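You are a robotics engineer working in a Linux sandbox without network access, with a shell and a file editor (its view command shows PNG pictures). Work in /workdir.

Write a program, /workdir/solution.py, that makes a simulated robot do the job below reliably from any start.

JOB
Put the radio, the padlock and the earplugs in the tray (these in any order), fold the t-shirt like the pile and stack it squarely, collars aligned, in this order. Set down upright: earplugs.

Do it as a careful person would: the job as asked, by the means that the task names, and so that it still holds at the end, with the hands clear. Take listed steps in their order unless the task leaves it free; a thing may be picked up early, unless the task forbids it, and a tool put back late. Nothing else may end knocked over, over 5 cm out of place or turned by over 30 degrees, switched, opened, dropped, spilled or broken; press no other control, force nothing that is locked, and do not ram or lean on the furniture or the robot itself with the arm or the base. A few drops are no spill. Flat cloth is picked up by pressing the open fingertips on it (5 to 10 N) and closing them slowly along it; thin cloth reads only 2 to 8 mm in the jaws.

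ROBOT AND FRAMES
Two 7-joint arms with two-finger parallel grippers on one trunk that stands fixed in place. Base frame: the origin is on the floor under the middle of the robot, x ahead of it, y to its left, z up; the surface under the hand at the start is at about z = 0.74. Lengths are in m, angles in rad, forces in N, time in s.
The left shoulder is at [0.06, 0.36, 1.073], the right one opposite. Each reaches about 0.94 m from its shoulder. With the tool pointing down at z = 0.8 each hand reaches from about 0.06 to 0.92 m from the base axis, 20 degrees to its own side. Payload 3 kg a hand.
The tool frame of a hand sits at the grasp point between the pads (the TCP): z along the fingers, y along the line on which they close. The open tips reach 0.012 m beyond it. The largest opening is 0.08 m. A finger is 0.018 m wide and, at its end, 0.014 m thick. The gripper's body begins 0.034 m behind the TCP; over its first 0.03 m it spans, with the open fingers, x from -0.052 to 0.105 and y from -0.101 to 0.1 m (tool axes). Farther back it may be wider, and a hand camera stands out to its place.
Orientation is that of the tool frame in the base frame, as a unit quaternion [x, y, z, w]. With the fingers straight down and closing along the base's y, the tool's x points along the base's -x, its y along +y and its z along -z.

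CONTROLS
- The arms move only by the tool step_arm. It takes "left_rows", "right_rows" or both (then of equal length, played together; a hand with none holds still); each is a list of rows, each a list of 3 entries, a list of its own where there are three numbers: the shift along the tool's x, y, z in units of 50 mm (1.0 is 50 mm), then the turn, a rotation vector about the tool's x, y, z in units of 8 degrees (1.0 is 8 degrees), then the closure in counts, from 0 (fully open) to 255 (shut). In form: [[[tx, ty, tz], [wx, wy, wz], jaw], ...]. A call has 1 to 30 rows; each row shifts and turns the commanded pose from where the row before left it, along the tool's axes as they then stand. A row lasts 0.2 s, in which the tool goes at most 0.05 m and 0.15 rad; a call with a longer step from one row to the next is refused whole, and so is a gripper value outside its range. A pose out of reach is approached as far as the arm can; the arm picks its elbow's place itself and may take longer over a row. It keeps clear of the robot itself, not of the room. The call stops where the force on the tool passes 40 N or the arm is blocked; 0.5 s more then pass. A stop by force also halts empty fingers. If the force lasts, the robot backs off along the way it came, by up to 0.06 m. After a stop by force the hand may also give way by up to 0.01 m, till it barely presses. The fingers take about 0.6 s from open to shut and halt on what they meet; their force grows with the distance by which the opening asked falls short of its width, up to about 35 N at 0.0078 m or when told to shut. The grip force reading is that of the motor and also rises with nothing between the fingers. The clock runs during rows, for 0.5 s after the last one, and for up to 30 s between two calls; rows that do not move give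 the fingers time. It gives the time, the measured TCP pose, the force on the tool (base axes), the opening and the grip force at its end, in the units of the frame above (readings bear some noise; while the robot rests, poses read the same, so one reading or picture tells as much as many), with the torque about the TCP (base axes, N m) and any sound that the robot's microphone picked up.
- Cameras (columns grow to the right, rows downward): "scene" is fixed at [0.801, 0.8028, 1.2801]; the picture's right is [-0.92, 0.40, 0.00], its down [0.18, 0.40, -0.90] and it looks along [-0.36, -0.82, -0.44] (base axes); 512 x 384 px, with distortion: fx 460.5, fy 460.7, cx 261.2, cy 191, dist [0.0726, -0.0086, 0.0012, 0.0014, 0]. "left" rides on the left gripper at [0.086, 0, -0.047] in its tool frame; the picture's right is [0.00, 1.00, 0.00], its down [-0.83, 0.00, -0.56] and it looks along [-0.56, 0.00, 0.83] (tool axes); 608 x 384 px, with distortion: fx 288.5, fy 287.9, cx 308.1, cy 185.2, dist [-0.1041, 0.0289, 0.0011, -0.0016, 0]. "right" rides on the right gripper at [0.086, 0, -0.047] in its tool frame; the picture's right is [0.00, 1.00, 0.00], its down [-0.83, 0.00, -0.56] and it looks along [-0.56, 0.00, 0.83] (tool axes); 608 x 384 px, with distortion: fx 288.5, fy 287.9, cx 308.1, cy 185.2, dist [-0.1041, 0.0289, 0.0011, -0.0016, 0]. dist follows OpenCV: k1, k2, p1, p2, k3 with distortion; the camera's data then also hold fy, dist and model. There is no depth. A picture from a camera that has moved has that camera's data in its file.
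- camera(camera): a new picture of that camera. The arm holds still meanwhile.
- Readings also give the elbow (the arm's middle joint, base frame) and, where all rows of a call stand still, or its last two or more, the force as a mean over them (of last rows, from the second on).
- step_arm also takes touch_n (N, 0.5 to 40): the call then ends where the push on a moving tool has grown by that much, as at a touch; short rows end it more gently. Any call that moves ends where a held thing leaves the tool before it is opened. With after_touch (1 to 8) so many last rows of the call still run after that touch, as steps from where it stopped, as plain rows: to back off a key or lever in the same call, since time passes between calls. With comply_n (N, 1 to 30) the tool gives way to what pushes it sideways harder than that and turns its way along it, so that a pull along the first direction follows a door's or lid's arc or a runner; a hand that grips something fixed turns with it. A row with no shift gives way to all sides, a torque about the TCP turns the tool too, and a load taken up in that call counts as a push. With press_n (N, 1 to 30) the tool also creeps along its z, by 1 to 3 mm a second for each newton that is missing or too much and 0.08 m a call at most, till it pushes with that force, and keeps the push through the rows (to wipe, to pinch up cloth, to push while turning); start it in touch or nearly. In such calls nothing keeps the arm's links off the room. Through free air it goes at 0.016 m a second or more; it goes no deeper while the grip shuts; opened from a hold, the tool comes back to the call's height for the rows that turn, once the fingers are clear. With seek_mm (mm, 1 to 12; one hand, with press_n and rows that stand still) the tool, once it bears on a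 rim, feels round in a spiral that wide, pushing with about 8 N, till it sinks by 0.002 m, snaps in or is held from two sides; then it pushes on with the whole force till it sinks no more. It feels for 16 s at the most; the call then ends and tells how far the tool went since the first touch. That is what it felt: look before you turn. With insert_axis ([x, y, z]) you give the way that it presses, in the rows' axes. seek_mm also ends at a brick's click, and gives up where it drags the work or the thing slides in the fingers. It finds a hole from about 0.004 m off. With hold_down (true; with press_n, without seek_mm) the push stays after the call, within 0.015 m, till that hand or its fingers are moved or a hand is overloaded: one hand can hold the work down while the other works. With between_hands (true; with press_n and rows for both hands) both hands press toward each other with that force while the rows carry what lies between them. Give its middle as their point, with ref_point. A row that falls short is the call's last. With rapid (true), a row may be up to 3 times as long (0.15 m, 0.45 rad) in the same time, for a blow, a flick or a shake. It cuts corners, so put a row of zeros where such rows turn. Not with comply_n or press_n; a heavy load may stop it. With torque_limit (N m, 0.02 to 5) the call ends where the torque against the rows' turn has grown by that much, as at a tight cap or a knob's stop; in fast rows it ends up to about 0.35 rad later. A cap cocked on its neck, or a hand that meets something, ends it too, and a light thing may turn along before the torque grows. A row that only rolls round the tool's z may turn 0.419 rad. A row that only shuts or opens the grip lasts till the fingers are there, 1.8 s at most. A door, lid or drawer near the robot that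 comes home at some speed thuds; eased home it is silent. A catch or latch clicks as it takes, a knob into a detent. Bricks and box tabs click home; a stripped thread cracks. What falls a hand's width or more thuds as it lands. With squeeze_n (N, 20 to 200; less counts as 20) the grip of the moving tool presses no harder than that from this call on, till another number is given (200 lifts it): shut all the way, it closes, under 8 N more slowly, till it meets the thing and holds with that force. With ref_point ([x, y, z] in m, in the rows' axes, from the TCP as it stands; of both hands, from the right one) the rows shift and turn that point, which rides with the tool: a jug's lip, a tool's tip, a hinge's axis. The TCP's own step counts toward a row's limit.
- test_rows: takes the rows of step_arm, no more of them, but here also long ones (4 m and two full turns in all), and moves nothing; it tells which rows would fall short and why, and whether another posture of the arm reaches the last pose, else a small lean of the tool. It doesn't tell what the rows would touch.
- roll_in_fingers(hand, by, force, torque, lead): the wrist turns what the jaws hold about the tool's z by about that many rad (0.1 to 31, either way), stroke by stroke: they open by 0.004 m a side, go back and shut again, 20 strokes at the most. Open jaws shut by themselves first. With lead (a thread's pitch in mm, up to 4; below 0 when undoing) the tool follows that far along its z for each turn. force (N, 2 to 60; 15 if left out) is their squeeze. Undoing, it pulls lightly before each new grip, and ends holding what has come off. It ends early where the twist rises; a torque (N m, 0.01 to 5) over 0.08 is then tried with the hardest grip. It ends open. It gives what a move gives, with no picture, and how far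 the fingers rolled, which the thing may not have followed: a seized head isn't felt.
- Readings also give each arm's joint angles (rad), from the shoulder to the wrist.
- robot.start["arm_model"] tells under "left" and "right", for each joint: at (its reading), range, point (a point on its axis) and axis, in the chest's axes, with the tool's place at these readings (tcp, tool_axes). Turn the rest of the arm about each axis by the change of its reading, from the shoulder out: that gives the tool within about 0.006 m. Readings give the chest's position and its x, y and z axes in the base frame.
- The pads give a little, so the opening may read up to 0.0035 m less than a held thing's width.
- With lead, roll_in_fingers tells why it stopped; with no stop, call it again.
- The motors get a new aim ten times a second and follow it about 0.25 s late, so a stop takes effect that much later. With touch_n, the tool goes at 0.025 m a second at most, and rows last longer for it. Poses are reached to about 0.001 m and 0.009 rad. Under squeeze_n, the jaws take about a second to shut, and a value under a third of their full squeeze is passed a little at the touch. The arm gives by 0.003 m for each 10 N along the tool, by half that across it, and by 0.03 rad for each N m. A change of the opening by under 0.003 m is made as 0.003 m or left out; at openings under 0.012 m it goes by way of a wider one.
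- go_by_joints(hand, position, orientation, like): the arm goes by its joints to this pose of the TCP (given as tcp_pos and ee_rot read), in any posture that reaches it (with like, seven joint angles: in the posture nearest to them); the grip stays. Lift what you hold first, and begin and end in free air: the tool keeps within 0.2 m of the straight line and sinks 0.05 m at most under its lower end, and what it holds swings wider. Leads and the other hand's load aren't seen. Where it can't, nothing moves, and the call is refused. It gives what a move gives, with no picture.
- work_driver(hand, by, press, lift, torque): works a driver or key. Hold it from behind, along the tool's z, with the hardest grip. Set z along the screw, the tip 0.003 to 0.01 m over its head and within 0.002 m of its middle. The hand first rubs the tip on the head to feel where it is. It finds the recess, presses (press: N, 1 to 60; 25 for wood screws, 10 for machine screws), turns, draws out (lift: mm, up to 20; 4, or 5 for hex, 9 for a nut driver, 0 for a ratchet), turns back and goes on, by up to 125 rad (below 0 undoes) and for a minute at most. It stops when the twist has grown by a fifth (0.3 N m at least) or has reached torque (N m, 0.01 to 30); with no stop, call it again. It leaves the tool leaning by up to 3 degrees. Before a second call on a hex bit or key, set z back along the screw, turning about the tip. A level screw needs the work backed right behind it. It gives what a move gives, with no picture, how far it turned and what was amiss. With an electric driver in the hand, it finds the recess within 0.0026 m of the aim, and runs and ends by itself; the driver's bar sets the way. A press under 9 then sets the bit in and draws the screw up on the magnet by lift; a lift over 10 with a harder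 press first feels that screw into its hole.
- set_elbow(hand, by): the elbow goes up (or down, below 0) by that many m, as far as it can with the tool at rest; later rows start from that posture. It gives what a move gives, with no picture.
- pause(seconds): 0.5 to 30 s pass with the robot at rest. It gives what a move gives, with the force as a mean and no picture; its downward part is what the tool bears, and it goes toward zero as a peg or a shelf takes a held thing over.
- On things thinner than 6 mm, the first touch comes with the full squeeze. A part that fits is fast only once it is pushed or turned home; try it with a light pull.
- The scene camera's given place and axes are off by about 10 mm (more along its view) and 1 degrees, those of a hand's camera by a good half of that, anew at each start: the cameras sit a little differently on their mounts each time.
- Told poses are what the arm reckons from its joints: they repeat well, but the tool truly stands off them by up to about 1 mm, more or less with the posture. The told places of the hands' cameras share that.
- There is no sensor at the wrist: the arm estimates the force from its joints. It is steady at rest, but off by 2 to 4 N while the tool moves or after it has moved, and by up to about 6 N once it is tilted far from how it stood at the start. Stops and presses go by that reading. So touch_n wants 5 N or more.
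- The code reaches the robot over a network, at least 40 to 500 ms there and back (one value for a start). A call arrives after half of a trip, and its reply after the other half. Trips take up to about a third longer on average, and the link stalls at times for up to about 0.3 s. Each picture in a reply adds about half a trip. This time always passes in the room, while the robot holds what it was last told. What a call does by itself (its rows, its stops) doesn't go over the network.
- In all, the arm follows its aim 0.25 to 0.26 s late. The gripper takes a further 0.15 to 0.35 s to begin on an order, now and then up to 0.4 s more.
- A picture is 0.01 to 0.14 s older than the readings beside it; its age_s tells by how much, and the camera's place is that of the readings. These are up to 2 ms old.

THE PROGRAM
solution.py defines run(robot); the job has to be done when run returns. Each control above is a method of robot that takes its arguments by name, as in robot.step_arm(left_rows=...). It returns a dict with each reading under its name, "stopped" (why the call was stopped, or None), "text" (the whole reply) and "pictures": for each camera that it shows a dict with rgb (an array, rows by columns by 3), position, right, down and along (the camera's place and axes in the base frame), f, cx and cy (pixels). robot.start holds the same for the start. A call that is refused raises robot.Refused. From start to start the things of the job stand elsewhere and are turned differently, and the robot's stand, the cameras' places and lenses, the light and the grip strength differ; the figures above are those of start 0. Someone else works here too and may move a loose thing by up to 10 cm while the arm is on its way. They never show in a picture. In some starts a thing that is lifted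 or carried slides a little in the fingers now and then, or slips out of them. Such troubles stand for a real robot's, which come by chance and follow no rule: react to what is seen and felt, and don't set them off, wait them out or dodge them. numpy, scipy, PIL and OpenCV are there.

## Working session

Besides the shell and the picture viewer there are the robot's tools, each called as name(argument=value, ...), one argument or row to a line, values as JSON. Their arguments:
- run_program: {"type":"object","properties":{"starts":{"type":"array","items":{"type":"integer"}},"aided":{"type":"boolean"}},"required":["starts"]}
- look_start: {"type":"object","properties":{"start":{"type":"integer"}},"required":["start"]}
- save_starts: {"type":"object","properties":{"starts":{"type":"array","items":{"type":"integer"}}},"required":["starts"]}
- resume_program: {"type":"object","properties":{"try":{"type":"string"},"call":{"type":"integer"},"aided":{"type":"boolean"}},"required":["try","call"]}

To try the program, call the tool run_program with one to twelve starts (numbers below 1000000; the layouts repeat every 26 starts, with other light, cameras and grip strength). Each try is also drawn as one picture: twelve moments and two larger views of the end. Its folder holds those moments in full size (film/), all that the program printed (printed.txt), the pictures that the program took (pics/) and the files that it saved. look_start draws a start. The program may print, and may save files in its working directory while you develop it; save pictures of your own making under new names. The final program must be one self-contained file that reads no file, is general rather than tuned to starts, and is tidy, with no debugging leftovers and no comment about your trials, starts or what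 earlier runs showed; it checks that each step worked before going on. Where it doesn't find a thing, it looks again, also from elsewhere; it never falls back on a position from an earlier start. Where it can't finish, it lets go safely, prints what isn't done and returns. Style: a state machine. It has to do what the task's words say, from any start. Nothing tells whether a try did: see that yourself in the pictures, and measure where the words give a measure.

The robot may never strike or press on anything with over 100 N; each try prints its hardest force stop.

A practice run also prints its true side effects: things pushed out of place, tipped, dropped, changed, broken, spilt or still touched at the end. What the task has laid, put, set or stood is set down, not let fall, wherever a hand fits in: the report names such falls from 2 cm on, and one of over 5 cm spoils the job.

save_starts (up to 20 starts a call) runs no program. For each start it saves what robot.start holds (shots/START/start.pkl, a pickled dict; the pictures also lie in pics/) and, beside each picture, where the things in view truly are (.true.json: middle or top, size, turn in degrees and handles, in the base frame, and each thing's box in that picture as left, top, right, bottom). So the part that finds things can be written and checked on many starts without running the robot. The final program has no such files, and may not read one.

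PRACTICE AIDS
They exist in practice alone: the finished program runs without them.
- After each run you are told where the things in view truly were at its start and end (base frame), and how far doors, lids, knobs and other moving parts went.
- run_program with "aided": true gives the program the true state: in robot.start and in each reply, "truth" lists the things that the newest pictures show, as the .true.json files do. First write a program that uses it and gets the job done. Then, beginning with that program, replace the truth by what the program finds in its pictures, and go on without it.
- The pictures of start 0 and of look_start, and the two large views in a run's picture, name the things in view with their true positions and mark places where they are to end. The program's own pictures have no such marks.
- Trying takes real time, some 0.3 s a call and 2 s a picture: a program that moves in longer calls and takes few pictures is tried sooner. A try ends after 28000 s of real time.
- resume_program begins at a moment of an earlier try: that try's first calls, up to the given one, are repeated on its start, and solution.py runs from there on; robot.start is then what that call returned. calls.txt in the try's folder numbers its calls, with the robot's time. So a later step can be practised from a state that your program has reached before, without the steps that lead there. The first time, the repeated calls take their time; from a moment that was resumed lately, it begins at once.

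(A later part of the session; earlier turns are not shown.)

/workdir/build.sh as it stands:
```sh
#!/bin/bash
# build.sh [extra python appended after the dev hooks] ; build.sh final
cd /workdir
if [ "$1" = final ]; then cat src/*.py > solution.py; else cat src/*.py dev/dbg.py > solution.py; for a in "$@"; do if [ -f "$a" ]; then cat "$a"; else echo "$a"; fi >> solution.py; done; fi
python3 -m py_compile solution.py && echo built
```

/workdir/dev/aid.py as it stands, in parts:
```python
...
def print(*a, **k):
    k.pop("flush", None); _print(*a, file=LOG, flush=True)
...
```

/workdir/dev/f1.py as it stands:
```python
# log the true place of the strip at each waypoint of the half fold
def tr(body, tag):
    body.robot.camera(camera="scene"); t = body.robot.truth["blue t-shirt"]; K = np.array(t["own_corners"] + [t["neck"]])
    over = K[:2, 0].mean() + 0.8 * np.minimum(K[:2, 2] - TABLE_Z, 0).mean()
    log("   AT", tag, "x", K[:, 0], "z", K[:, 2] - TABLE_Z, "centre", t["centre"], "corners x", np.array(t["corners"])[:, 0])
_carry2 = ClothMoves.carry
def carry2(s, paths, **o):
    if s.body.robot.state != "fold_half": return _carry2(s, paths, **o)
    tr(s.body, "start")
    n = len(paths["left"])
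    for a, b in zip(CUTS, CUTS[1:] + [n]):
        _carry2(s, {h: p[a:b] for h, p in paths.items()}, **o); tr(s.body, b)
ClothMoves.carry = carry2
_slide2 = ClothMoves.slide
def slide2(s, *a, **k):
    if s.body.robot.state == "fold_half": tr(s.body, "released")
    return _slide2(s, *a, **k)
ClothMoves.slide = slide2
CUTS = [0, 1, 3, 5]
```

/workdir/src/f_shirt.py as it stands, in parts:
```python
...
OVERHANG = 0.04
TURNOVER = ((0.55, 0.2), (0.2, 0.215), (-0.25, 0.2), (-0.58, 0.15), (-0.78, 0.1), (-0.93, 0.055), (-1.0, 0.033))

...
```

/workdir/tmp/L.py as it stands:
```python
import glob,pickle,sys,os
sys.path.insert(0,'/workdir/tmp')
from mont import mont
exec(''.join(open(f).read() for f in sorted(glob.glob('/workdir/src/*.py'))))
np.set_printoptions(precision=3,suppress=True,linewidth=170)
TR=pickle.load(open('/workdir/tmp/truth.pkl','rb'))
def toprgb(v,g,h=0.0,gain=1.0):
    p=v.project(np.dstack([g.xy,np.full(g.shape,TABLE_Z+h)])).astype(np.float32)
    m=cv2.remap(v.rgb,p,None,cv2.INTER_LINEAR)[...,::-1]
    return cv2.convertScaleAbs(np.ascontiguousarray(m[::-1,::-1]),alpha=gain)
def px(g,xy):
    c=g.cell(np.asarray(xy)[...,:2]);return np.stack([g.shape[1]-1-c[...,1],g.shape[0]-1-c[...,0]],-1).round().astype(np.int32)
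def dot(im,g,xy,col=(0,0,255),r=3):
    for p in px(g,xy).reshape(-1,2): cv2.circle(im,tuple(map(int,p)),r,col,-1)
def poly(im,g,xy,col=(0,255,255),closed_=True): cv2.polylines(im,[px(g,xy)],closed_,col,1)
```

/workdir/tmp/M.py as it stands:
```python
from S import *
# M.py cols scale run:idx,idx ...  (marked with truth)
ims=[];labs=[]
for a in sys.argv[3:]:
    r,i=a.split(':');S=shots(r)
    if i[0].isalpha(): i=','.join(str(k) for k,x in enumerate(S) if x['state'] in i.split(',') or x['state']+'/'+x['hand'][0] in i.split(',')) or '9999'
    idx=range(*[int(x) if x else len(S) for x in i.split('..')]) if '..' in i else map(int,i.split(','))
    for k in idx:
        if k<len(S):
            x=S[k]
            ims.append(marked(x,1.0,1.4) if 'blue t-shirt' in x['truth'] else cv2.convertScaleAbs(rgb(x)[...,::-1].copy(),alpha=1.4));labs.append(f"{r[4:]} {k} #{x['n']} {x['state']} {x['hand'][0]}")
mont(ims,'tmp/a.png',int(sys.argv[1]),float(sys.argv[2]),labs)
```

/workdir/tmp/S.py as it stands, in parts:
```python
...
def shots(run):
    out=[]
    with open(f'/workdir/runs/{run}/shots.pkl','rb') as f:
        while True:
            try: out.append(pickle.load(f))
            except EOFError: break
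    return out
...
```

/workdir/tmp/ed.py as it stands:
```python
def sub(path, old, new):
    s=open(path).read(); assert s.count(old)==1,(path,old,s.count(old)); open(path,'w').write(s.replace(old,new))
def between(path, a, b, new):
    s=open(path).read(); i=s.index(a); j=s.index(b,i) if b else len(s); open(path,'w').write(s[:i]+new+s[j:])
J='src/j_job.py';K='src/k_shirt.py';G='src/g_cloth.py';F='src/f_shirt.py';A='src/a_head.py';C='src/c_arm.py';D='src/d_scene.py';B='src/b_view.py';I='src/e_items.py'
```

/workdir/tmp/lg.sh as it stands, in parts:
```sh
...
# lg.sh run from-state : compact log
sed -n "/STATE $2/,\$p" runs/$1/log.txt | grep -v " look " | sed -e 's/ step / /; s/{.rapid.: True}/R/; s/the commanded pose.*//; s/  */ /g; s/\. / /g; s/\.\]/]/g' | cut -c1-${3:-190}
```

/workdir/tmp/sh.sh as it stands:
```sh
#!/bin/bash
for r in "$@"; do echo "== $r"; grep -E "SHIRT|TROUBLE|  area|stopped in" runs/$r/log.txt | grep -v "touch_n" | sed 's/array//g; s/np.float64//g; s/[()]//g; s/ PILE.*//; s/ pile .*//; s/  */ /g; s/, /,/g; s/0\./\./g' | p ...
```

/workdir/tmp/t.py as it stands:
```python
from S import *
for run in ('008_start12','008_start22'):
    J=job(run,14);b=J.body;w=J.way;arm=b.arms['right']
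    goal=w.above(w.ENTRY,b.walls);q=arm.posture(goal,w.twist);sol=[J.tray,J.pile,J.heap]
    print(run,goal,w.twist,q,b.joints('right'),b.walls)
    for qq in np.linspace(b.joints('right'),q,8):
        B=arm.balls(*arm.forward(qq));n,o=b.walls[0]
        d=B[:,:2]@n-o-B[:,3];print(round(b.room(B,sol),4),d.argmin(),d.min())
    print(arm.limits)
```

```bash
cd /workdir; export PYTHONPATH=$PYTHONPATH:tmp; cut -c1-190 runs/041_start19/log.txt | sed 's/array//g'; python3 tmp/M.py 3 0.85 041_start19:0..9; python3 -c "
import sys; sys.path.insert(0,'tmp')
from S import *
print([(i,x['hand'],x['state']) for i,x in enumerate(shots('041_start19'))])"; ls runs/041_start19/pics
```

```text
STATE fold_half after #197 cpu 1.5
  #198 [341.7|1106] step n=7 {'rapid': True} l:[0.798 0.103 0.8  ] g30.4 F[ 1.  0. -2.] r:[ 0.795 -0.068  0.8  ] g29.4 F[ 0. -1.  2.] 
  #199 [342.9|1109] step n=2  l:[0.797 0.102 0.761] g30.4 F[ 2.  1. -1.] r:[ 0.795 -0.068  0.762] g29.4 F[ 1. -0.  3.] 
  #200 [346.2|1147] step n=11 {'press_n': 7} l:[0.787 0.092 0.758] g3.8 F[0. 2. 7.] r:[ 0.784 -0.058  0.758] g3.2 F[ 1. -2.  7.] 
   AT start x [0.466 0.475 0.692 0.678 0.816] z [-0.126 -0.106  0.007  0.02   0.002] centre [0.614, 0.012, 0.73] corners x [0.451 0.466 0.825 0.776]
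  #202 [348.5|1164] step n=7  l:[0.79  0.097 0.934] g3.5 F[ 2.  0. -2.] r:[ 0.79  -0.064  0.937] g2.9 F[ 1. -1.  0.] 
   AT 1 x [0.464 0.46  0.729 0.709 0.823] z [-0.063 -0.05   0.093  0.105  0.163] centre [0.647, 0.012, 0.799] corners x [0.458 0.455 0.831 0.811]
  #204 [350.7|1178] step n=7  l:[0.632 0.095 0.94 ] g3.5 F[ 2.  0. -2.] r:[ 0.638 -0.069  0.939] g2.9 F[-1.  0.  0.] 
   AT 3 x [0.469 0.458 0.603 0.571 0.664] z [-0.067 -0.047  0.081  0.055  0.167] centre [0.589, 0.008, 0.79] corners x [0.459 0.464 0.651 0.664]
  #206 [352.7|1194] step n=6  l:[0.526 0.092 0.84 ] g3.5 F[ 1.  1. -1.] r:[ 0.535 -0.07   0.841] g2.9 F[-2. -1.  3.] 
   AT 5 x [0.469 0.459 0.553 0.549 0.561] z [-0.067 -0.048  0.006  0.009  0.068] centre [0.557, 0.007, 0.754] corners x [0.459 0.464 0.649 0.651]
  #208 [354.2|1207] step n=3  l:[0.484 0.091 0.774] g3.5 F[ 2.  0. -2.] r:[ 0.494 -0.072  0.774] g2.9 F[-1. -0.  6.] 
   AT 7 x [0.47  0.465 0.552 0.548 0.508] z [-0.068 -0.055  0.009  0.009  0.037] centre [0.548, 0.006, 0.746] corners x [0.46  0.47  0.643 0.639]
  #210 [355.6|1220] step n=3  l:[0.483 0.09  0.778] g29.4 F[ 2.  0. -3.] r:[ 0.494 -0.072  0.777] g30.1 F[-2. -0.  0.] 
  #211 [357.0|1230] step n=4  l:[0.483 0.09  0.909] g29.4 F[ 2.  1. -3.] r:[ 0.494 -0.072  0.909] g30.1 F[1. 0. 0.] 
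  #212 [359.0|1240] go_b n= {'hand': 'right'} l:[0.484 0.09  0.91 ] g29.4 F[ 1.  0. -1.] r:[ 0.42 -0.32  1.08] g30.1 F[ 0. -1. -0.] 
   AT released x [0.47  0.467 0.552 0.548 0.459] z [-0.068 -0.057  0.009  0.009 -0.03 ] centre [0.547, 0.006, 0.745] corners x [0.451 0.45  0.643 0.64 ]
  #214 [360.9|1243] step n=5 {'rapid': True} l:[0.598 0.013 0.807] g80.0 F[ 2.  1. -2.] 
  #215 [361.9|1247] step n=2  l:[0.599 0.012 0.769] g80.0 F[2. 2. 0.] 
  #216 [362.8|1254] step n=1 {'touch_n': 7} l:[0.598 0.013 0.763] g80.0 F[1. 1. 3.] 
  #217 [365.0|1271] step n=8 {'press_n': 5} l:[0.713 0.014 0.762] g80.0 F[-0.  0.  4.] 
  #218 [366.2|1277] step n=3  l:[0.713 0.014 0.875] g80.0 F[ 2.  1. -2.] 
STATE line_up after #218 cpu 2.1
  #219 [367.4|1278] step n=1  l:[0.712 0.014 0.91 ] g80.0 F[ 2.  0. -2.] 
  #220 [370.0|1280] go_b n= {'hand': 'left'} l:[0.728 0.505 1.12 ] g80.0 F[ 2.  0. -2.] r:[ 0.42  -0.32   1.081] g30.1 F[-1.  0.  2.] 
  #221 look left shot 0
   SHIRT -> pull_pile [[0.523, -0.045, 0.015], [0.53, 0.041, 0.007], [0.663, 0.021, 0.007], [0.663, -0.074, 0.009], [0.552, 0.001, 0.006]] open 0.31 top 0.78 c [0.653, 0.005] PILE [([0.847, 
   area 0.0678 sheet (([0.589, 0.011]), ([0.471, 0.352]), 0.02) packet (([0.678, 0.012]), ([0.24, 0.21]), 3.167) pile (([0.84 , 0.516]), ([0.218, 0.2  ]), np.fl
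STATE pull_pile after #221 cpu 2.7
[(0, 'left', 'line_up')]
235_right.json
235_right.png
239_scene.json
239_scene.png
241_scene.json
241_scene.png
243_scene.json
243_scene.png
245_scene.json
245_scene.png
247_scene.json
247_scene.png
251_scene.json
251_scene.png
259_left.json
259_left.png
```

```bash
cd /workdir && export PYTHONPATH=$PYTHONPATH:tmp && python3 - <<'EOF'
from ed import *
sub(F,"((0.55, 0.2), (0.2, 0.215), (-0.25, 0.2), (-0.58, 0.15), (-0.78, 0.1), (-0.93, 0.055), (-1.0, 0.033))","((0.68, 0.2), (0.2, 0.215), (-0.28, 0.2), (-0.62, 0.15), (-0.83, 0.1), (-0.98, 0.055), (-1.06, 0.033))")
EOF
sed -i 's/^CUTS = .*/CUTS = [0, 1]/' dev/f1.py; ./build.sh dev/t.py dev/f1.py 'RESUME=("040_start19",197,"fold_half")' 'STOP_AT=("read_shirt",)'
```

```text
built
```

resume_program(
  try="040_start19",
  call=197,
  aided=true,
)

```text
start 19: the program ran to its end; ended at 560 s after 119 calls; force stops 1, the hardest at 40 N; side effects: none; picture: runs/042_start19/film.png
truly, at the start (base frame, m): radio middle [0.583, -0.29, 0.755], turned 11.0 degrees; shirt tray top [0.79, -0.35, 0.744], turned -90.0 degrees; padlock middle [0.719, -0.164, 0.75], turned -28.0 degrees; earplugs middle [0.602, 0.357, 0.762], turned 65.0 degrees; blue t-shirt middle [0.759, 0.129, 0.77], its own corners (two of the hem, then the upper outer ends) [[0.689, 0.168, 0.742], [0.742, 0.104, 0.744], [0.727, 0.049, 0.741], [0.727, 0.229, 0.741]], the middle of its top edge [0.85, 0.082, 0.749], 18% lying open
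truly, at the end (base frame, m): radio middle [0.83, -0.357, 0.759], turned -1.0 degrees; shirt tray top [0.79, -0.35, 0.744], turned -90.0 degrees; padlock middle [0.744, -0.382, 0.754], turned -90.0 degrees; earplugs middle [0.745, -0.328, 0.766], turned 109.0 degrees; blue t-shirt middle [0.827, 0.521, 0.791], its own corners (two of the hem, then the upper outer ends) [[0.945, 0.577, 0.791], [0.944, 0.485, 0.787], [0.829, 0.513, 0.791], [0.821, 0.573, 0.791]], the middle of its top edge [0.938, 0.527, 0.787], 30% lying open; folded blue t-shirt middle [0.842, 0.509, 0.771], turned -85.0 degrees; folded blue t-shirt middle [0.846, 0.5, 0.75], turned -90.0 degrees; licence key case middle [0.72, 0.707, 0.748], turned 3.0 degrees; bus coupler middle [0.605, 0.707, 0.748], turned -2.0 degrees
truly, parts that move: brown mailer right inner wall turns from 90 (shut) to 0 (open) degrees: -0 at the start, -0 to -0 on the way, -0 at the end; brown mailer right wall top turns from 90 (shut) to 0 (open) degrees: -0 at the start, -0 to -0 on the way, -0 at the end; brown mailer right lid wing turns from 90 (shut) to 0 (open) degrees: 0 at the start, 0 to 0 on the way, 0 at the end; brown mailer right back ear turns from 90 (shut) to 0 (open) degrees: 0 at the start, 0 to 0 on the way, 0 at the end; brown mailer right outer wall turns from 90 (shut) to 0 (open) degrees: -0 at the start, -0 to -0 on the way, -0 at the end; brown mailer right front ear turns from 90 (shut) to 0 (open) degrees: -0 at the start, -0 to -0 on the way, -0 at the end
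Done.
```

```bash
cd /workdir; export PYTHONPATH=$PYTHONPATH:tmp; r=$(ls -d runs/* | tail -1); echo $r; grep -v " look " $r/log.txt | sed -e 's/ step / /; s/{.rapid.: True}/R/; s/the commanded pose.*//; s/  */ /g; s/\. / /g; s/\.\]/]/g; s/array//g; s/np.float64//g; s/area.* packet/packet/' | grep -v -E "go_b| R " | cut -c1-200
```

```text
runs/042_start19
STATE fold_half after #197 cpu 0.6
 #199 [342.9|10] n=2 l:[0.797 0.102 0.761] g30.4 F[ 2 0 -1] r:[ 0.795 -0.068 0.762] g29.4 F[ 1 -0 3] 
 #200 [345.7|35] n=11 {'press_n': 7} l:[0.788 0.093 0.758] g3.5 F[3 2 8] r:[ 0.784 -0.059 0.758] g2.9 F[ 1 -1 7] 
 AT start x [0.465 0.475 0.693 0.679 0.819] z [-0.125 -0.105 0.007 0.02 0.002] centre [0.615, 0.012, 0.73] corners x [0.45 0.466 0.825 0.81 ]
 #202 [347.9|55] n=7 l:[0.814 0.097 0.934] g3.5 F[ 1 0 -3] r:[ 0.815 -0.062 0.936] g2.9 F[-0 -2 -0] 
 AT 1 x [0.468 0.458 0.756 0.731 0.85 ] z [-0.04 -0.021 0.089 0.1 0.162] centre [0.669, 0.011, 0.801] corners x [0.456 0.462 0.856 0.859]
 #204 [352.2|104] n=17 l:[0.471 0.092 0.773] g3.5 F[ 2 1 -1] r:[ 0.483 -0.071 0.774] g2.9 F[ 0 -1 2] 
 AT 7 x [0.465 0.464 0.545 0.551 0.49 ] z [-0.045 -0.036 0.013 0.009 0.036] centre [0.55, 0.008, 0.749] corners x [0.461 0.474 0.649 0.65 ]
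 #206 [354.1|125] n=3 l:[0.472 0.092 0.778] g30.4 F[ 1 1 -2] r:[ 0.483 -0.071 0.778] g29.8 F[ 1 -1 -1] 
 #207 [355.5|140] n=4 l:[0.472 0.094 0.91 ] g30.4 F[ 3 1 -3] r:[ 0.483 -0.072 0.909] g29.8 F[-2 0 1] 
 AT released x [0.467 0.471 0.544 0.551 0.466] z [-0.046 -0.041 0.013 0.009 -0.043] centre [0.549, 0.008, 0.746] corners x [0.445 0.451 0.649 0.65 ]
 #211 [360.5|159] n=2 l:[0.599 0.013 0.768] g79.4 F[ 2 0 -0] 
 #212 [361.3|166] n=1 {'touch_n': 7} l:[0.598 0.013 0.762] g79.7 F[1 2 2] 
 #213 [363.6|188] n=8 {'press_n': 5} l:[0.714 0.013 0.761] g79.4 F[-0 0 3] 
 #214 [364.8|196] n=3 l:[0.714 0.013 0.874] g79.4 F[ 3 1 -2] 
STATE line_up after #214 cpu 1.2
 #215 [365.9|197] n=1 l:[0.714 0.013 0.91 ] g79.4 F[ 2 1 -2] 
 SHIRT -> pull_pile [[0.542, -0.042, 0.009], [0.548, 0.047, 0.006], [0.658, 0.017, 0.012], [0.665, -0.043, 0.009], [0.543, 0.004, 0.007]] open 0.29 top 0.772 c [0.659, 0.008] PILE [([0.847, 0.517], -7
 packet (([0.678, 0.012]), ([0.24, 0.21]), 3.167) pile (([0.84 , 0.517]), ([0.218, 0.2 ]), (0.208)) goal -0.0 False
STATE pull_pile after #217 cpu 1.7
 #219 [371.2|204] n=2 l:[0.835 0.516 0.799] g79.4 F[ 2 2 -0] 
 #220 [372.0|205] n=1 {'touch_n': 7} l:[0.835 0.514 0.794] g79.4 F[ 2 1 -1] 
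 #221 [378.6|224] n=30 {'press_n': 8} l:[0.733 0.495 0.789] g79.4 F[4 2 8] 
 #222 [379.5|227] n=1 {'press_n': 8} l:[0.726 0.494 0.79 ] g79.4 F[6 1 3] 
 #223 [380.7|229] n=3 l:[0.726 0.494 0.908] g79.4 F[ 2 1 -1] 
STATE line_up after #223 cpu 2.1
 SHIRT -> pull_pile [[0.542, -0.042, 0.009], [0.548, 0.047, 0.006], [0.658, 0.017, 0.012], [0.665, -0.043, 0.009], [0.543, 0.004, 0.007]] open 0.29 top 0.772 c [0.659, 0.008] PILE [([0.766, 0.502], -7
 packet (([0.678, 0.012]), ([0.24, 0.21]), 3.167) pile (([0.766, 0.505]), ([0.224, 0.203]), (0.204)) goal -0.0 False
STATE pull_pile after #225 cpu 3.0
 #227 [387.9|239] n=2 l:[0.784 0.509 0.797] g79.4 F[ 2 0 -0] 
 #228 [388.7|241] n=1 {'touch_n': 7} l:[0.786 0.51 0.794] g79.4 F[2 1 1] 
 #229 [395.4|257] n=30 {'press_n': 8} l:[0.683 0.489 0.788] g79.4 F[ 6 2 10] 
 #230 [396.2|260] n=1 {'press_n': 8} l:[0.676 0.487 0.79 ] g79.4 F[4 0 1] 
 #231 [397.6|263] n=3 l:[0.675 0.486 0.908] g79.4 F[ 1 1 -1] 
STATE line_up after #231 cpu 3.3
 SHIRT -> line_up [[0.542, -0.042, 0.009], [0.548, 0.047, 0.006], [0.658, 0.017, 0.012], [0.665, -0.043, 0.009], [0.543, 0.004, 0.007]] open 0.29 top 0.772 c [0.659, 0.008] PILE [([0.709, 0.491], -76.
 packet (([0.678, 0.012]), ([0.24, 0.21]), 3.167) pile (([0.705, 0.49 ]), ([0.222, 0.199]), (0.212)) goal -0.0 False
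STATE line_up after #233 cpu 4.3
 #234 [402.0|270] n=1 l:[0.682 0.485 1.12 ] g79.4 F[ 3 1 -1] 
 SHIRT -> slide_packet [[0.542, -0.042, 0.009], [0.548, 0.047, 0.006], [0.658, 0.017, 0.012], [0.665, -0.043, 0.009], [0.543, 0.004, 0.007]] open 0.29 top 0.772 c [0.659, 0.008] PILE [([0.709, 0.491],
 packet (([0.654, 0.008]), ([0.231, 0.228]), (-3.124)) pile (([0.705, 0.49 ]), ([0.222, 0.199]), (0.213)) goal (([ 0.762, -0.071]), ([0.231, 0.228]), 0.0) False
STATE slide_packet after #237 cpu 5.4
 #240 [412.5|301] n=2 r:[0.654 0.008 0.769] g80.0 F[-1 -1 2] 
 #241 [413.4|320] n=1 {'touch_n': 7} r:[0.654 0.008 0.763] g80.0 F[-2 -2 4] 
 #242 [420.0|453] n=30 {'press_n': 5} r:[ 0.712 -0.032 0.762] g80.0 F[-1 0 7] 
 #243 [421.2|476] n=3 {'press_n': 5} r:[ 0.766 -0.075 0.762] g80.0 F[-1 0 6] 
 #244 [422.4|491] n=3 r:[ 0.766 -0.075 0.877] g80.0 F[0 0 0] 
STATE line_up after #244 cpu 5.8
 #245 [423.4|493] n=1 r:[ 0.766 -0.075 0.91 ] g80.0 F[ 0 -2 0] 
 SHIRT -> pull_pile [[0.876, -0.024, 0.009], [0.868, -0.114, 0.006], [0.759, -0.082, 0.011], [0.752, -0.022, 0.009], [0.873, -0.07, 0.007]] open 0.3 top 0.772 c [0.759, -0.073] PILE [([0.709, 0.491], 
 packet (([ 0.762, -0.071]), ([0.231, 0.228]), 0.0) pile (([0.709, 0.494]), ([0.224, 0.203]), (0.208)) goal (([ 0.762, -0.071]), ([0.231, 0.228]), 0.0) False
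STATE pull_pile after #248 cpu 6.7
 #250 [433.5|507] n=2 l:[0.729 0.497 0.797] g79.4 F[ 3 0 -1] 
 #251 [434.3|509] n=1 {'touch_n': 7} l:[0.729 0.497 0.795] g79.4 F[ 2 2 -1] 
 #252 [440.9|526] n=30 {'press_n': 8} l:[0.627 0.477 0.788] g79.4 F[5 1 8] 
 #253 [441.7|529] n=1 {'press_n': 8} l:[0.62 0.475 0.79 ] g79.4 F[4 2 2] 
 #254 [442.9|531] n=3 l:[0.619 0.475 0.908] g79.4 F[ 3 1 -1] 
STATE line_up after #254 cpu 6.9
 SHIRT -> line_up [[0.876, -0.024, 0.009], [0.868, -0.114, 0.006], [0.759, -0.082, 0.011], [0.752, -0.022, 0.009], [0.873, -0.07, 0.007]] open 0.3 top 0.772 c [0.759, -0.073] PILE [([0.65, 0.479], -75
 packet (([ 0.762, -0.071]), ([0.231, 0.228]), 0.0) pile (([0.646, 0.477]), ([0.221, 0.199]), (0.225)) goal (([ 0.762, -0.071]), ([0.231, 0.228]), 0.0) False
STATE line_up after #256 cpu 7.7
 #257 [447.0|538] n=1 l:[0.624 0.472 1.12 ] g79.4 F[ 3 2 -1] 
 SHIRT -> push_pile [[0.876, -0.024, 0.009], [0.868, -0.114, 0.006], [0.759, -0.082, 0.011], [0.752, -0.022, 0.009], [0.873, -0.07, 0.007]] open 0.3 top 0.772 c [0.759, -0.073] PILE [([0.65, 0.479], -
 packet (([ 0.76 , -0.074]), ([0.23 , 0.228]), (0.005)) pile (([0.646, 0.477]), ([0.221, 0.199]), (0.226)) goal (([0.601, 0.221]), ([0.221, 0.199]), (0.226)) False
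STATE push_pile after #260 cpu 8.7
 #262 [456.3|551] n=2 l:[0.668 0.623 0.796] g79.4 F[ 1 0 -1] 
 #263 [458.5|554] n=1 {'touch_n': 8} l:[0.667 0.623 0.757] g79.4 F[ 2 1 -0] 
 #264 [463.3|563] n=21 l:[0.617 0.337 0.76 ] g79.4 F[ 1 1 -1] 
 #265 [464.9|565] n=5 l:[0.623 0.368 0.91 ] g79.4 F[ 3 2 -1] 
STATE line_up after #265 cpu 8.9
 SHIRT -> slide_packet [[0.876, -0.024, 0.009], [0.868, -0.114, 0.006], [0.759, -0.082, 0.011], [0.752, -0.022, 0.009], [0.873, -0.07, 0.007]] open 0.3 top 0.772 c [0.759, -0.073] PILE [([0.639, 0.227
 packet (([ 0.763, -0.074]), ([0.23 , 0.234]), (0.014)) pile (([0.637, 0.228]), ([0.223, 0.2 ]), (0.147)) goal (([ 0.762, -0.033]), ([0.23 , 0.234]), 0.0) False
STATE slide_packet after #269 cpu 9.6
 #272 [476.0|584] n=2 r:[ 0.756 -0.08 0.765] g80.0 F[-1 -1 4] 
 #273 [477.6|599] n=1 {'touch_n': 7} r:[ 0.756 -0.078 0.762] g80.0 F[-2 -1 3] 
 #274 [479.2|614] n=5 {'press_n': 5} r:[ 0.753 -0.035 0.76 ] g80.0 F[-0 -2 3] 
 #275 [480.6|622] n=3 r:[ 0.752 -0.035 0.877] g80.0 F[-1 -1 2] 
STATE line_up after #275 cpu 9.8
 #276 [481.6|624] n=1 r:[ 0.752 -0.036 0.909] g80.0 F[2 1 0] 
 SHIRT -> push_pile [[0.875, 0.014, 0.009], [0.865, -0.074, 0.006], [0.756, -0.04, 0.009], [0.751, 0.018, 0.009], [0.873, -0.03, 0.007]] open 0.3 top 0.772 c [0.757, -0.032] PILE [([0.639, 0.227], -80
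 packet (([ 0.762, -0.033]), ([0.231, 0.232]), (0.005)) pile (([0.639, 0.229]), ([0.224, 0.2 ]), (0.146)) goal (([0.609, 0.229]), ([0.224, 0.2 ]), (0.146)) False
STATE push_pile after #281 cpu 10.5
 #283 [493.3|640] n=2 l:[0.793 0.23 0.794] g79.4 F[ 2 1 -1] 
 #284 [495.3|642] n=1 {'touch_n': 8} l:[0.792 0.23 0.757] g79.4 F[ 2 1 -0] 
 #285 [497.6|647] n=5 l:[0.733 0.23 0.758] g79.4 F[ 2 0 -2] 
 #286 [499.3|649] n=5 l:[0.764 0.23 0.91 ] g79.4 F[ 2 1 -2] 
STATE line_up after #286 cpu 10.7
 SHIRT -> stack [[0.875, 0.014, 0.009], [0.865, -0.074, 0.006], [0.756, -0.04, 0.009], [0.751, 0.018, 0.009], [0.873, -0.03, 0.007]] open 0.3 top 0.772 c [0.757, -0.032] PILE [([0.594, 0.224], -79.0),
 packet (([ 0.76 , -0.033]), ([0.231, 0.227]), (0.014)) pile (([0.594, 0.224]), ([0.242, 0.2 ]), (0.164)) goal (([0.594, 0.224]), ([0.242, 0.2 ]), (0.164)) False
STATE stack after #290 cpu 11.4
 #293 [512.1|671] n=2 l:[0.656 0.043 0.763] g47.4 F[0 2 1] r:[ 0.656 -0.112 0.764] g47.0 F[ 0 -1 4] 
 #294 [514.9|697] n=11 {'press_n': 8} l:[0.68 0.043 0.762] g7.4 F[-0 1 8] r:[ 0.68 -0.112 0.761] g6.7 F[-3 0 7] 
 #295 [516.7|714] n=6 l:[0.749 0.048 0.883] g7.0 F[ 2 -2 -1] r:[ 0.749 -0.114 0.886] g6.7 F[-1 -0 2] 
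 #296 [519.5|740] n=10 l:[0.702 0.319 0.891] g7.0 F[ 3 -0 -2] r:[0.725 0.16 0.89 ] g6.4 F[-2 -1 1] 
 #297 [522.8|771] n=13 l:[0.475 0.286 0.811] g7.0 F[ 3 -0 -2] r:[0.501 0.126 0.812] g6.4 F[0 1 1] 
 #298 [524.0|783] n=3 l:[0.475 0.286 0.815] g40.0 F[ 1 -0 -1] r:[0.5 0.125 0.816] g39.4 F[-1 0 1] 
 #299 [525.6|793] n=5 l:[0.476 0.286 0.94 ] g40.0 F[ 0 1 -1] r:[0.501 0.125 0.94 ] g39.4 F[-0 -1 0] 
STATE check_stack after #299 cpu 11.7
 SHIRT -> return_pile [[0.686, 0.296, 0.051], [0.697, 0.204, 0.047], [0.579, 0.218, 0.051], [0.563, 0.275, 0.051], [0.685, 0.245, 0.047]] open 0.3 top 0.814 c [0.576, 0.224] PILE [([0.594, 0.224], -79
 packet (([ 0.76 , -0.033]), ([0.231, 0.227]), (0.014)) pile (([0.578, 0.225]), ([0.248, 0.228]), (0.166)) goal (([0.594, 0.224]), ([0.242, 0.2 ]), (0.164)) True
STATE return_pile after #302 cpu 12.0
 #304 [534.6|804] n=2 l:[0.464 0.099 0.794] g80.0 F[-1 1 -1] 
 #305 [536.5|807] n=1 {'touch_n': 8} l:[0.464 0.1 0.762] g80.0 F[ 2 0 -1] 
 #306 [540.6|867] n=30 l:[0.609 0.26 0.762] g80.0 F[ 2 2 -1] stopped in row 18 (left hand): the force on the tool passed its limit 
 #307 [542.9|880] n=5 l:[0.59 0.237 0.91 ] g80.0 F[ 0 0 -2] 
 SHIRT -> return_pile [[0.811, 0.406, 0.051], [0.809, 0.314, 0.047], [0.695, 0.343, 0.051], [0.686, 0.402, 0.051], [0.803, 0.356, 0.047]] open 0.3 top 0.816 c [0.692, 0.35] PILE [([0.708, 0.344], -86.
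 packet (([ 0.76 , -0.033]), ([0.231, 0.227]), (0.014)) pile (([0.704, 0.35 ]), ([0.235, 0.225]), (0.056)) goal (([0.594, 0.224]), ([0.242, 0.2 ]), (0.164)) True
STATE return_pile after #309 cpu 12.5
 #311 [548.9|889] n=2 l:[0.602 0.222 0.796] g80.0 F[ 1 1 -1] 
 #312 [550.9|891] n=1 {'touch_n': 8} l:[0.601 0.222 0.761] g80.0 F[ 2 1 -0] 
 #313 [555.1|942] n=18 l:[0.758 0.412 0.768] g79.7 F[-2 -3 9] 
 #314 [556.7|951] n=5 l:[0.738 0.389 0.904] g80.0 F[ 2 0 -2] 
 SHIRT -> return_pile [[0.945, 0.577, 0.051], [0.944, 0.485, 0.047], [0.829, 0.513, 0.051], [0.821, 0.573, 0.051], [0.938, 0.527, 0.047]] open 0.3 top 0.816 c [0.827, 0.521] PILE [([0.842, 0.509], -85
 packet (([ 0.76 , -0.033]), ([0.231, 0.227]), (0.014)) pile (([0.829, 0.519]), ([0.228, 0.224]), (0.052)) goal (([0.594, 0.224]), ([0.242, 0.2 ]), (0.164)) True
STATE return_pile after #316 cpu 12.9
 SHIRT -> finish [[0.945, 0.577, 0.051], [0.944, 0.485, 0.047], [0.829, 0.513, 0.051], [0.821, 0.573, 0.051], [0.938, 0.527, 0.047]] open 0.3 top 0.816 c [0.827, 0.521] PILE [([0.842, 0.509], -85.0), 
 packet (([ 0.76 , -0.033]), ([0.231, 0.227]), (0.014)) pile (([0.829, 0.519]), ([0.228, 0.224]), (0.052)) goal (([0.594, 0.224]), ([0.242, 0.2 ]), (0.164)) True
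```

```bash
cd /workdir && ls && wc -l src/*.py && cat build.sh && cat dev/t.py && cat dev/dbg.py
```

```text
__pycache__
build.sh
dev
pics
runs
shots
solution.py
src
src_015
src_036
src_038
src_040
start0
tmp
   130 src/a_head.py
   235 src/b_view.py
   263 src/c_arm.py
   251 src/d_scene.py
   120 src/e_items.py
   122 src/f_shirt.py
   144 src/g_cloth.py
   291 src/j_job.py
   447 src/k_shirt.py
     4 src/z_run.py
  2007 total
#!/bin/bash
# build.sh [extra python appended after the dev hooks] ; build.sh final
cd /workdir
if [ "$1" = final ]; then cat src/*.py > solution.py; else cat src/*.py dev/dbg.py > solution.py; for a in "$@"; do if [ -f "$a" ]; then cat "$a"; else echo "$a"; fi >> solution.py; done; fi
python3 -m py_compile solution.py && echo built

def T(s, tag=""):
    t = s.body.robot.truth.get("blue t-shirt")
    if t and s.table and "own_corners" in t:
        K = np.array(t["own_corners"] + [t["neck"]])
        log("   SHIRT", tag, np.c_[K[:, :2], K[:, 2] - TABLE_Z].round(3).tolist(), "open", t["lies_open"], "top", t["top_z"], "c", t["centre"][:2], "PILE", [(x["centre"][:2], x["yaw"]) for k, x in sorted(s.body.robot.truth.items()) if k.startswith("folded")])
_step2 = Job.step
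def step2_(s, state):
    nxt = _step2(s, state)
    B = lambda b: (b.centre.round(3), (2 * b.half).round(3), round(b.angle, 3)) if isinstance(b, Solid) else b
    if state in ("read_shirt", "line_up", "check_stack", "return_pile"):
        try:
            T(s, "-> " + nxt)
            log("   area", s.shirt and round(s.shirt.area, 4), "sheet", B(s.sheet), "packet", B(s.packet), "pile", B(s.pile), "goal", B(getattr(s, "goal", None)), s.stacked)
        except Exception as e: log("dbg", repr(e))
    if time.time() - T0 > CAP and nxt not in ("stack", "check_stack", "return_pile") or time.time() - T0 > CAP + 450: return "finish"
    return nxt
Job.step = step2_
CAP = 2200
Job.margin = 0.02; Job.home = Job.goal = Job.tail = None; Job.shakes = 0; Job.laid_out = Job.ending = False
SLIPS = {}; CARRIES = Counter()
_carry = ClothMoves.carry
def carry_(s, paths, **o):
    spy = s.body.robot
    CARRIES[spy.state] += 1
    for (x, y), (state, nth, hand) in SLIPS.items():
        if np.linalg.norm(np.array(HOME0[0]) - (x, y)) < 0.03 and (spy.state, CARRIES[spy.state]) == (state, nth):
            log("FORCED SLIP", hand)
            s.body.jaws[hand] = 150
            s.body.move(paths, **o)
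            s.body.grip({hand: 0.0})
            raise Trouble("the cloth left the fingers")
    return _carry(s, paths, **o)
ClothMoves.carry = carry_
HOME0 = []
_survey = Job.survey
def survey_(s):
    r = _survey(s); HOME0[:] = [s.pile.centre]; return r
Job.survey = survey_


# ======================================================= development only
import pickle, os, traceback
LOG = open("log.txt", "w")
T0 = time.time()
SHOTS = []
np.set_printoptions(precision=3, suppress=True, linewidth=200)
def log(*a):
    print(*a, file=LOG, flush=True)
class Spy:
    def __init__(s, r, n=0):
        s.r = r; s.start = r.start; s.Refused = r.Refused; s.n = n; s.truth = {}; s.state = ""
    def __getattr__(s, name):
        f = getattr(s.r, name)
        def call(**k):
            s.n += 1
            res = f(**k)
            for t in res.get("truth") or []: s.truth[t["name"] + (" low" if t["name"].startswith("folded") and t["centre"][2] < 0.76 else "")] = t
            if name != "camera":
                rows = [v for kk, v in k.items() if kk.endswith("_rows")]
                opts = {kk: v for kk, v in k.items() if not kk.endswith("_rows") and kk not in ("position", "like", "orientation")}
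                log(f"  #{s.n} [{res['clock']:.1f}|{time.time()-T0:.0f}] {name[:4]} n={len(rows[0]) if rows else ''} {opts or ''}", *[
                    f"{h[0]}:{np.round(res[h+'_tcp_pos'],3)} g{res[h+'_finger_gap']*1000:.1f} F{np.round(res[h+'_contact_force'],0)}" for h in HANDS if h + "_rows" in k or not rows],
                    (res["stopped"] or "")[:70])
            return res
        return call
_view = Body.view
def view_(s, picture, hand):
    v = _view(s, picture, hand)
    ok, png = cv2.imencode(".png", v.rgb)
    pic = {k: x for k, x in picture.items() if k != "rgb"}
    SHOTS.append(dict(state=s.robot.state, n=s.robot.n, hand=hand, pic=pic, png=png, gap=s.gap(hand), clear=np.packbits(v.clear), mount=s.mounts[hand], truth=dict(s.robot.truth)))
    with open("shots.pkl", "ab") as f: pickle.dump(SHOTS[-1], f)
    log(f"  #{s.robot.n} look {hand} shot {len(SHOTS)-1}")
    return v
Body.view = view_
def plain(o):
    if isinstance(o, Counter): return o
    if isinstance(o, dict): return {k: plain(v) for k, v in o.items() if k not in ("robot", "pictures")}
    if isinstance(o, (list, tuple)): return type(o)(plain(v) for v in o)
    if type(o).__name__ == "Kind": return {"__kind__": o.name}
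    if type(o).__name__ == "View": return None
    if hasattr(o, "__dict__") and type(o).__name__ in globals(): return {"__class__": type(o).__name__, **plain(o.__dict__)}
    return o
def unplain(o):
    if isinstance(o, Counter): return o
    if isinstance(o, dict):
        if "__kind__" in o: return [k for k in ITEMS if k.name == o["__kind__"]][0]
        d = {k: unplain(v) for k, v in o.items() if k != "__class__"}
        if "__class__" in o:
            if o["__class__"] not in globals(): return None
            x = object.__new__(globals()[o["__class__"]]); x.__dict__.update(d); return x
        return d
    if isinstance(o, (list, tuple)): return type(o)(unplain(v) for v in o)
    return o
_step = Job.step
def step_(s, state):
    spy = s.body.robot
    spy.state = state
    log(f"STATE {state} after #{spy.n} cpu {time.process_time():.1f}")
    import zlib
    with open(f"state_{spy.n}.pkl", "wb") as f: f.write(zlib.compress(pickle.dumps((state, plain(s))), 1))
    if state in STOP_AT: return "finish"
    return _step(s, state)
Job.step = step_
_rec = Job.recover
def rec_(s, state, trouble):
    log("TROUBLE", state, trouble, "line", traceback.extract_tb(trouble.__traceback__)[1].lineno)
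    return _rec(s, state, trouble)
Job.recover = rec_
STOP_AT = ()
RESUME = None
def run(robot):
    if RESUME and "arm_model" not in robot.start or RESUME and robot.start["clock"] > 0:
        import zlib
        path, n, first = RESUME[:3]
        state, data = pickle.loads(zlib.decompress(open(f"/workdir/runs/{path}/state_{n}.pkl", "rb").read()))
        job = unplain(data); job.cloth = ClothMoves(job.body); job.body.robot = Spy(robot, RESUME[3] if len(RESUME) > 3 else n)
        if len(RESUME) > 3:
            job.body.reply = robot.start; job.body.jaws = {h: 255 if job.body.gap(h) < 0.01 else job.body.counts(job.body.gap(h)) for h in HANDS}
        job.run(first or state)
    else:
        Job(Spy(robot)).run()
```

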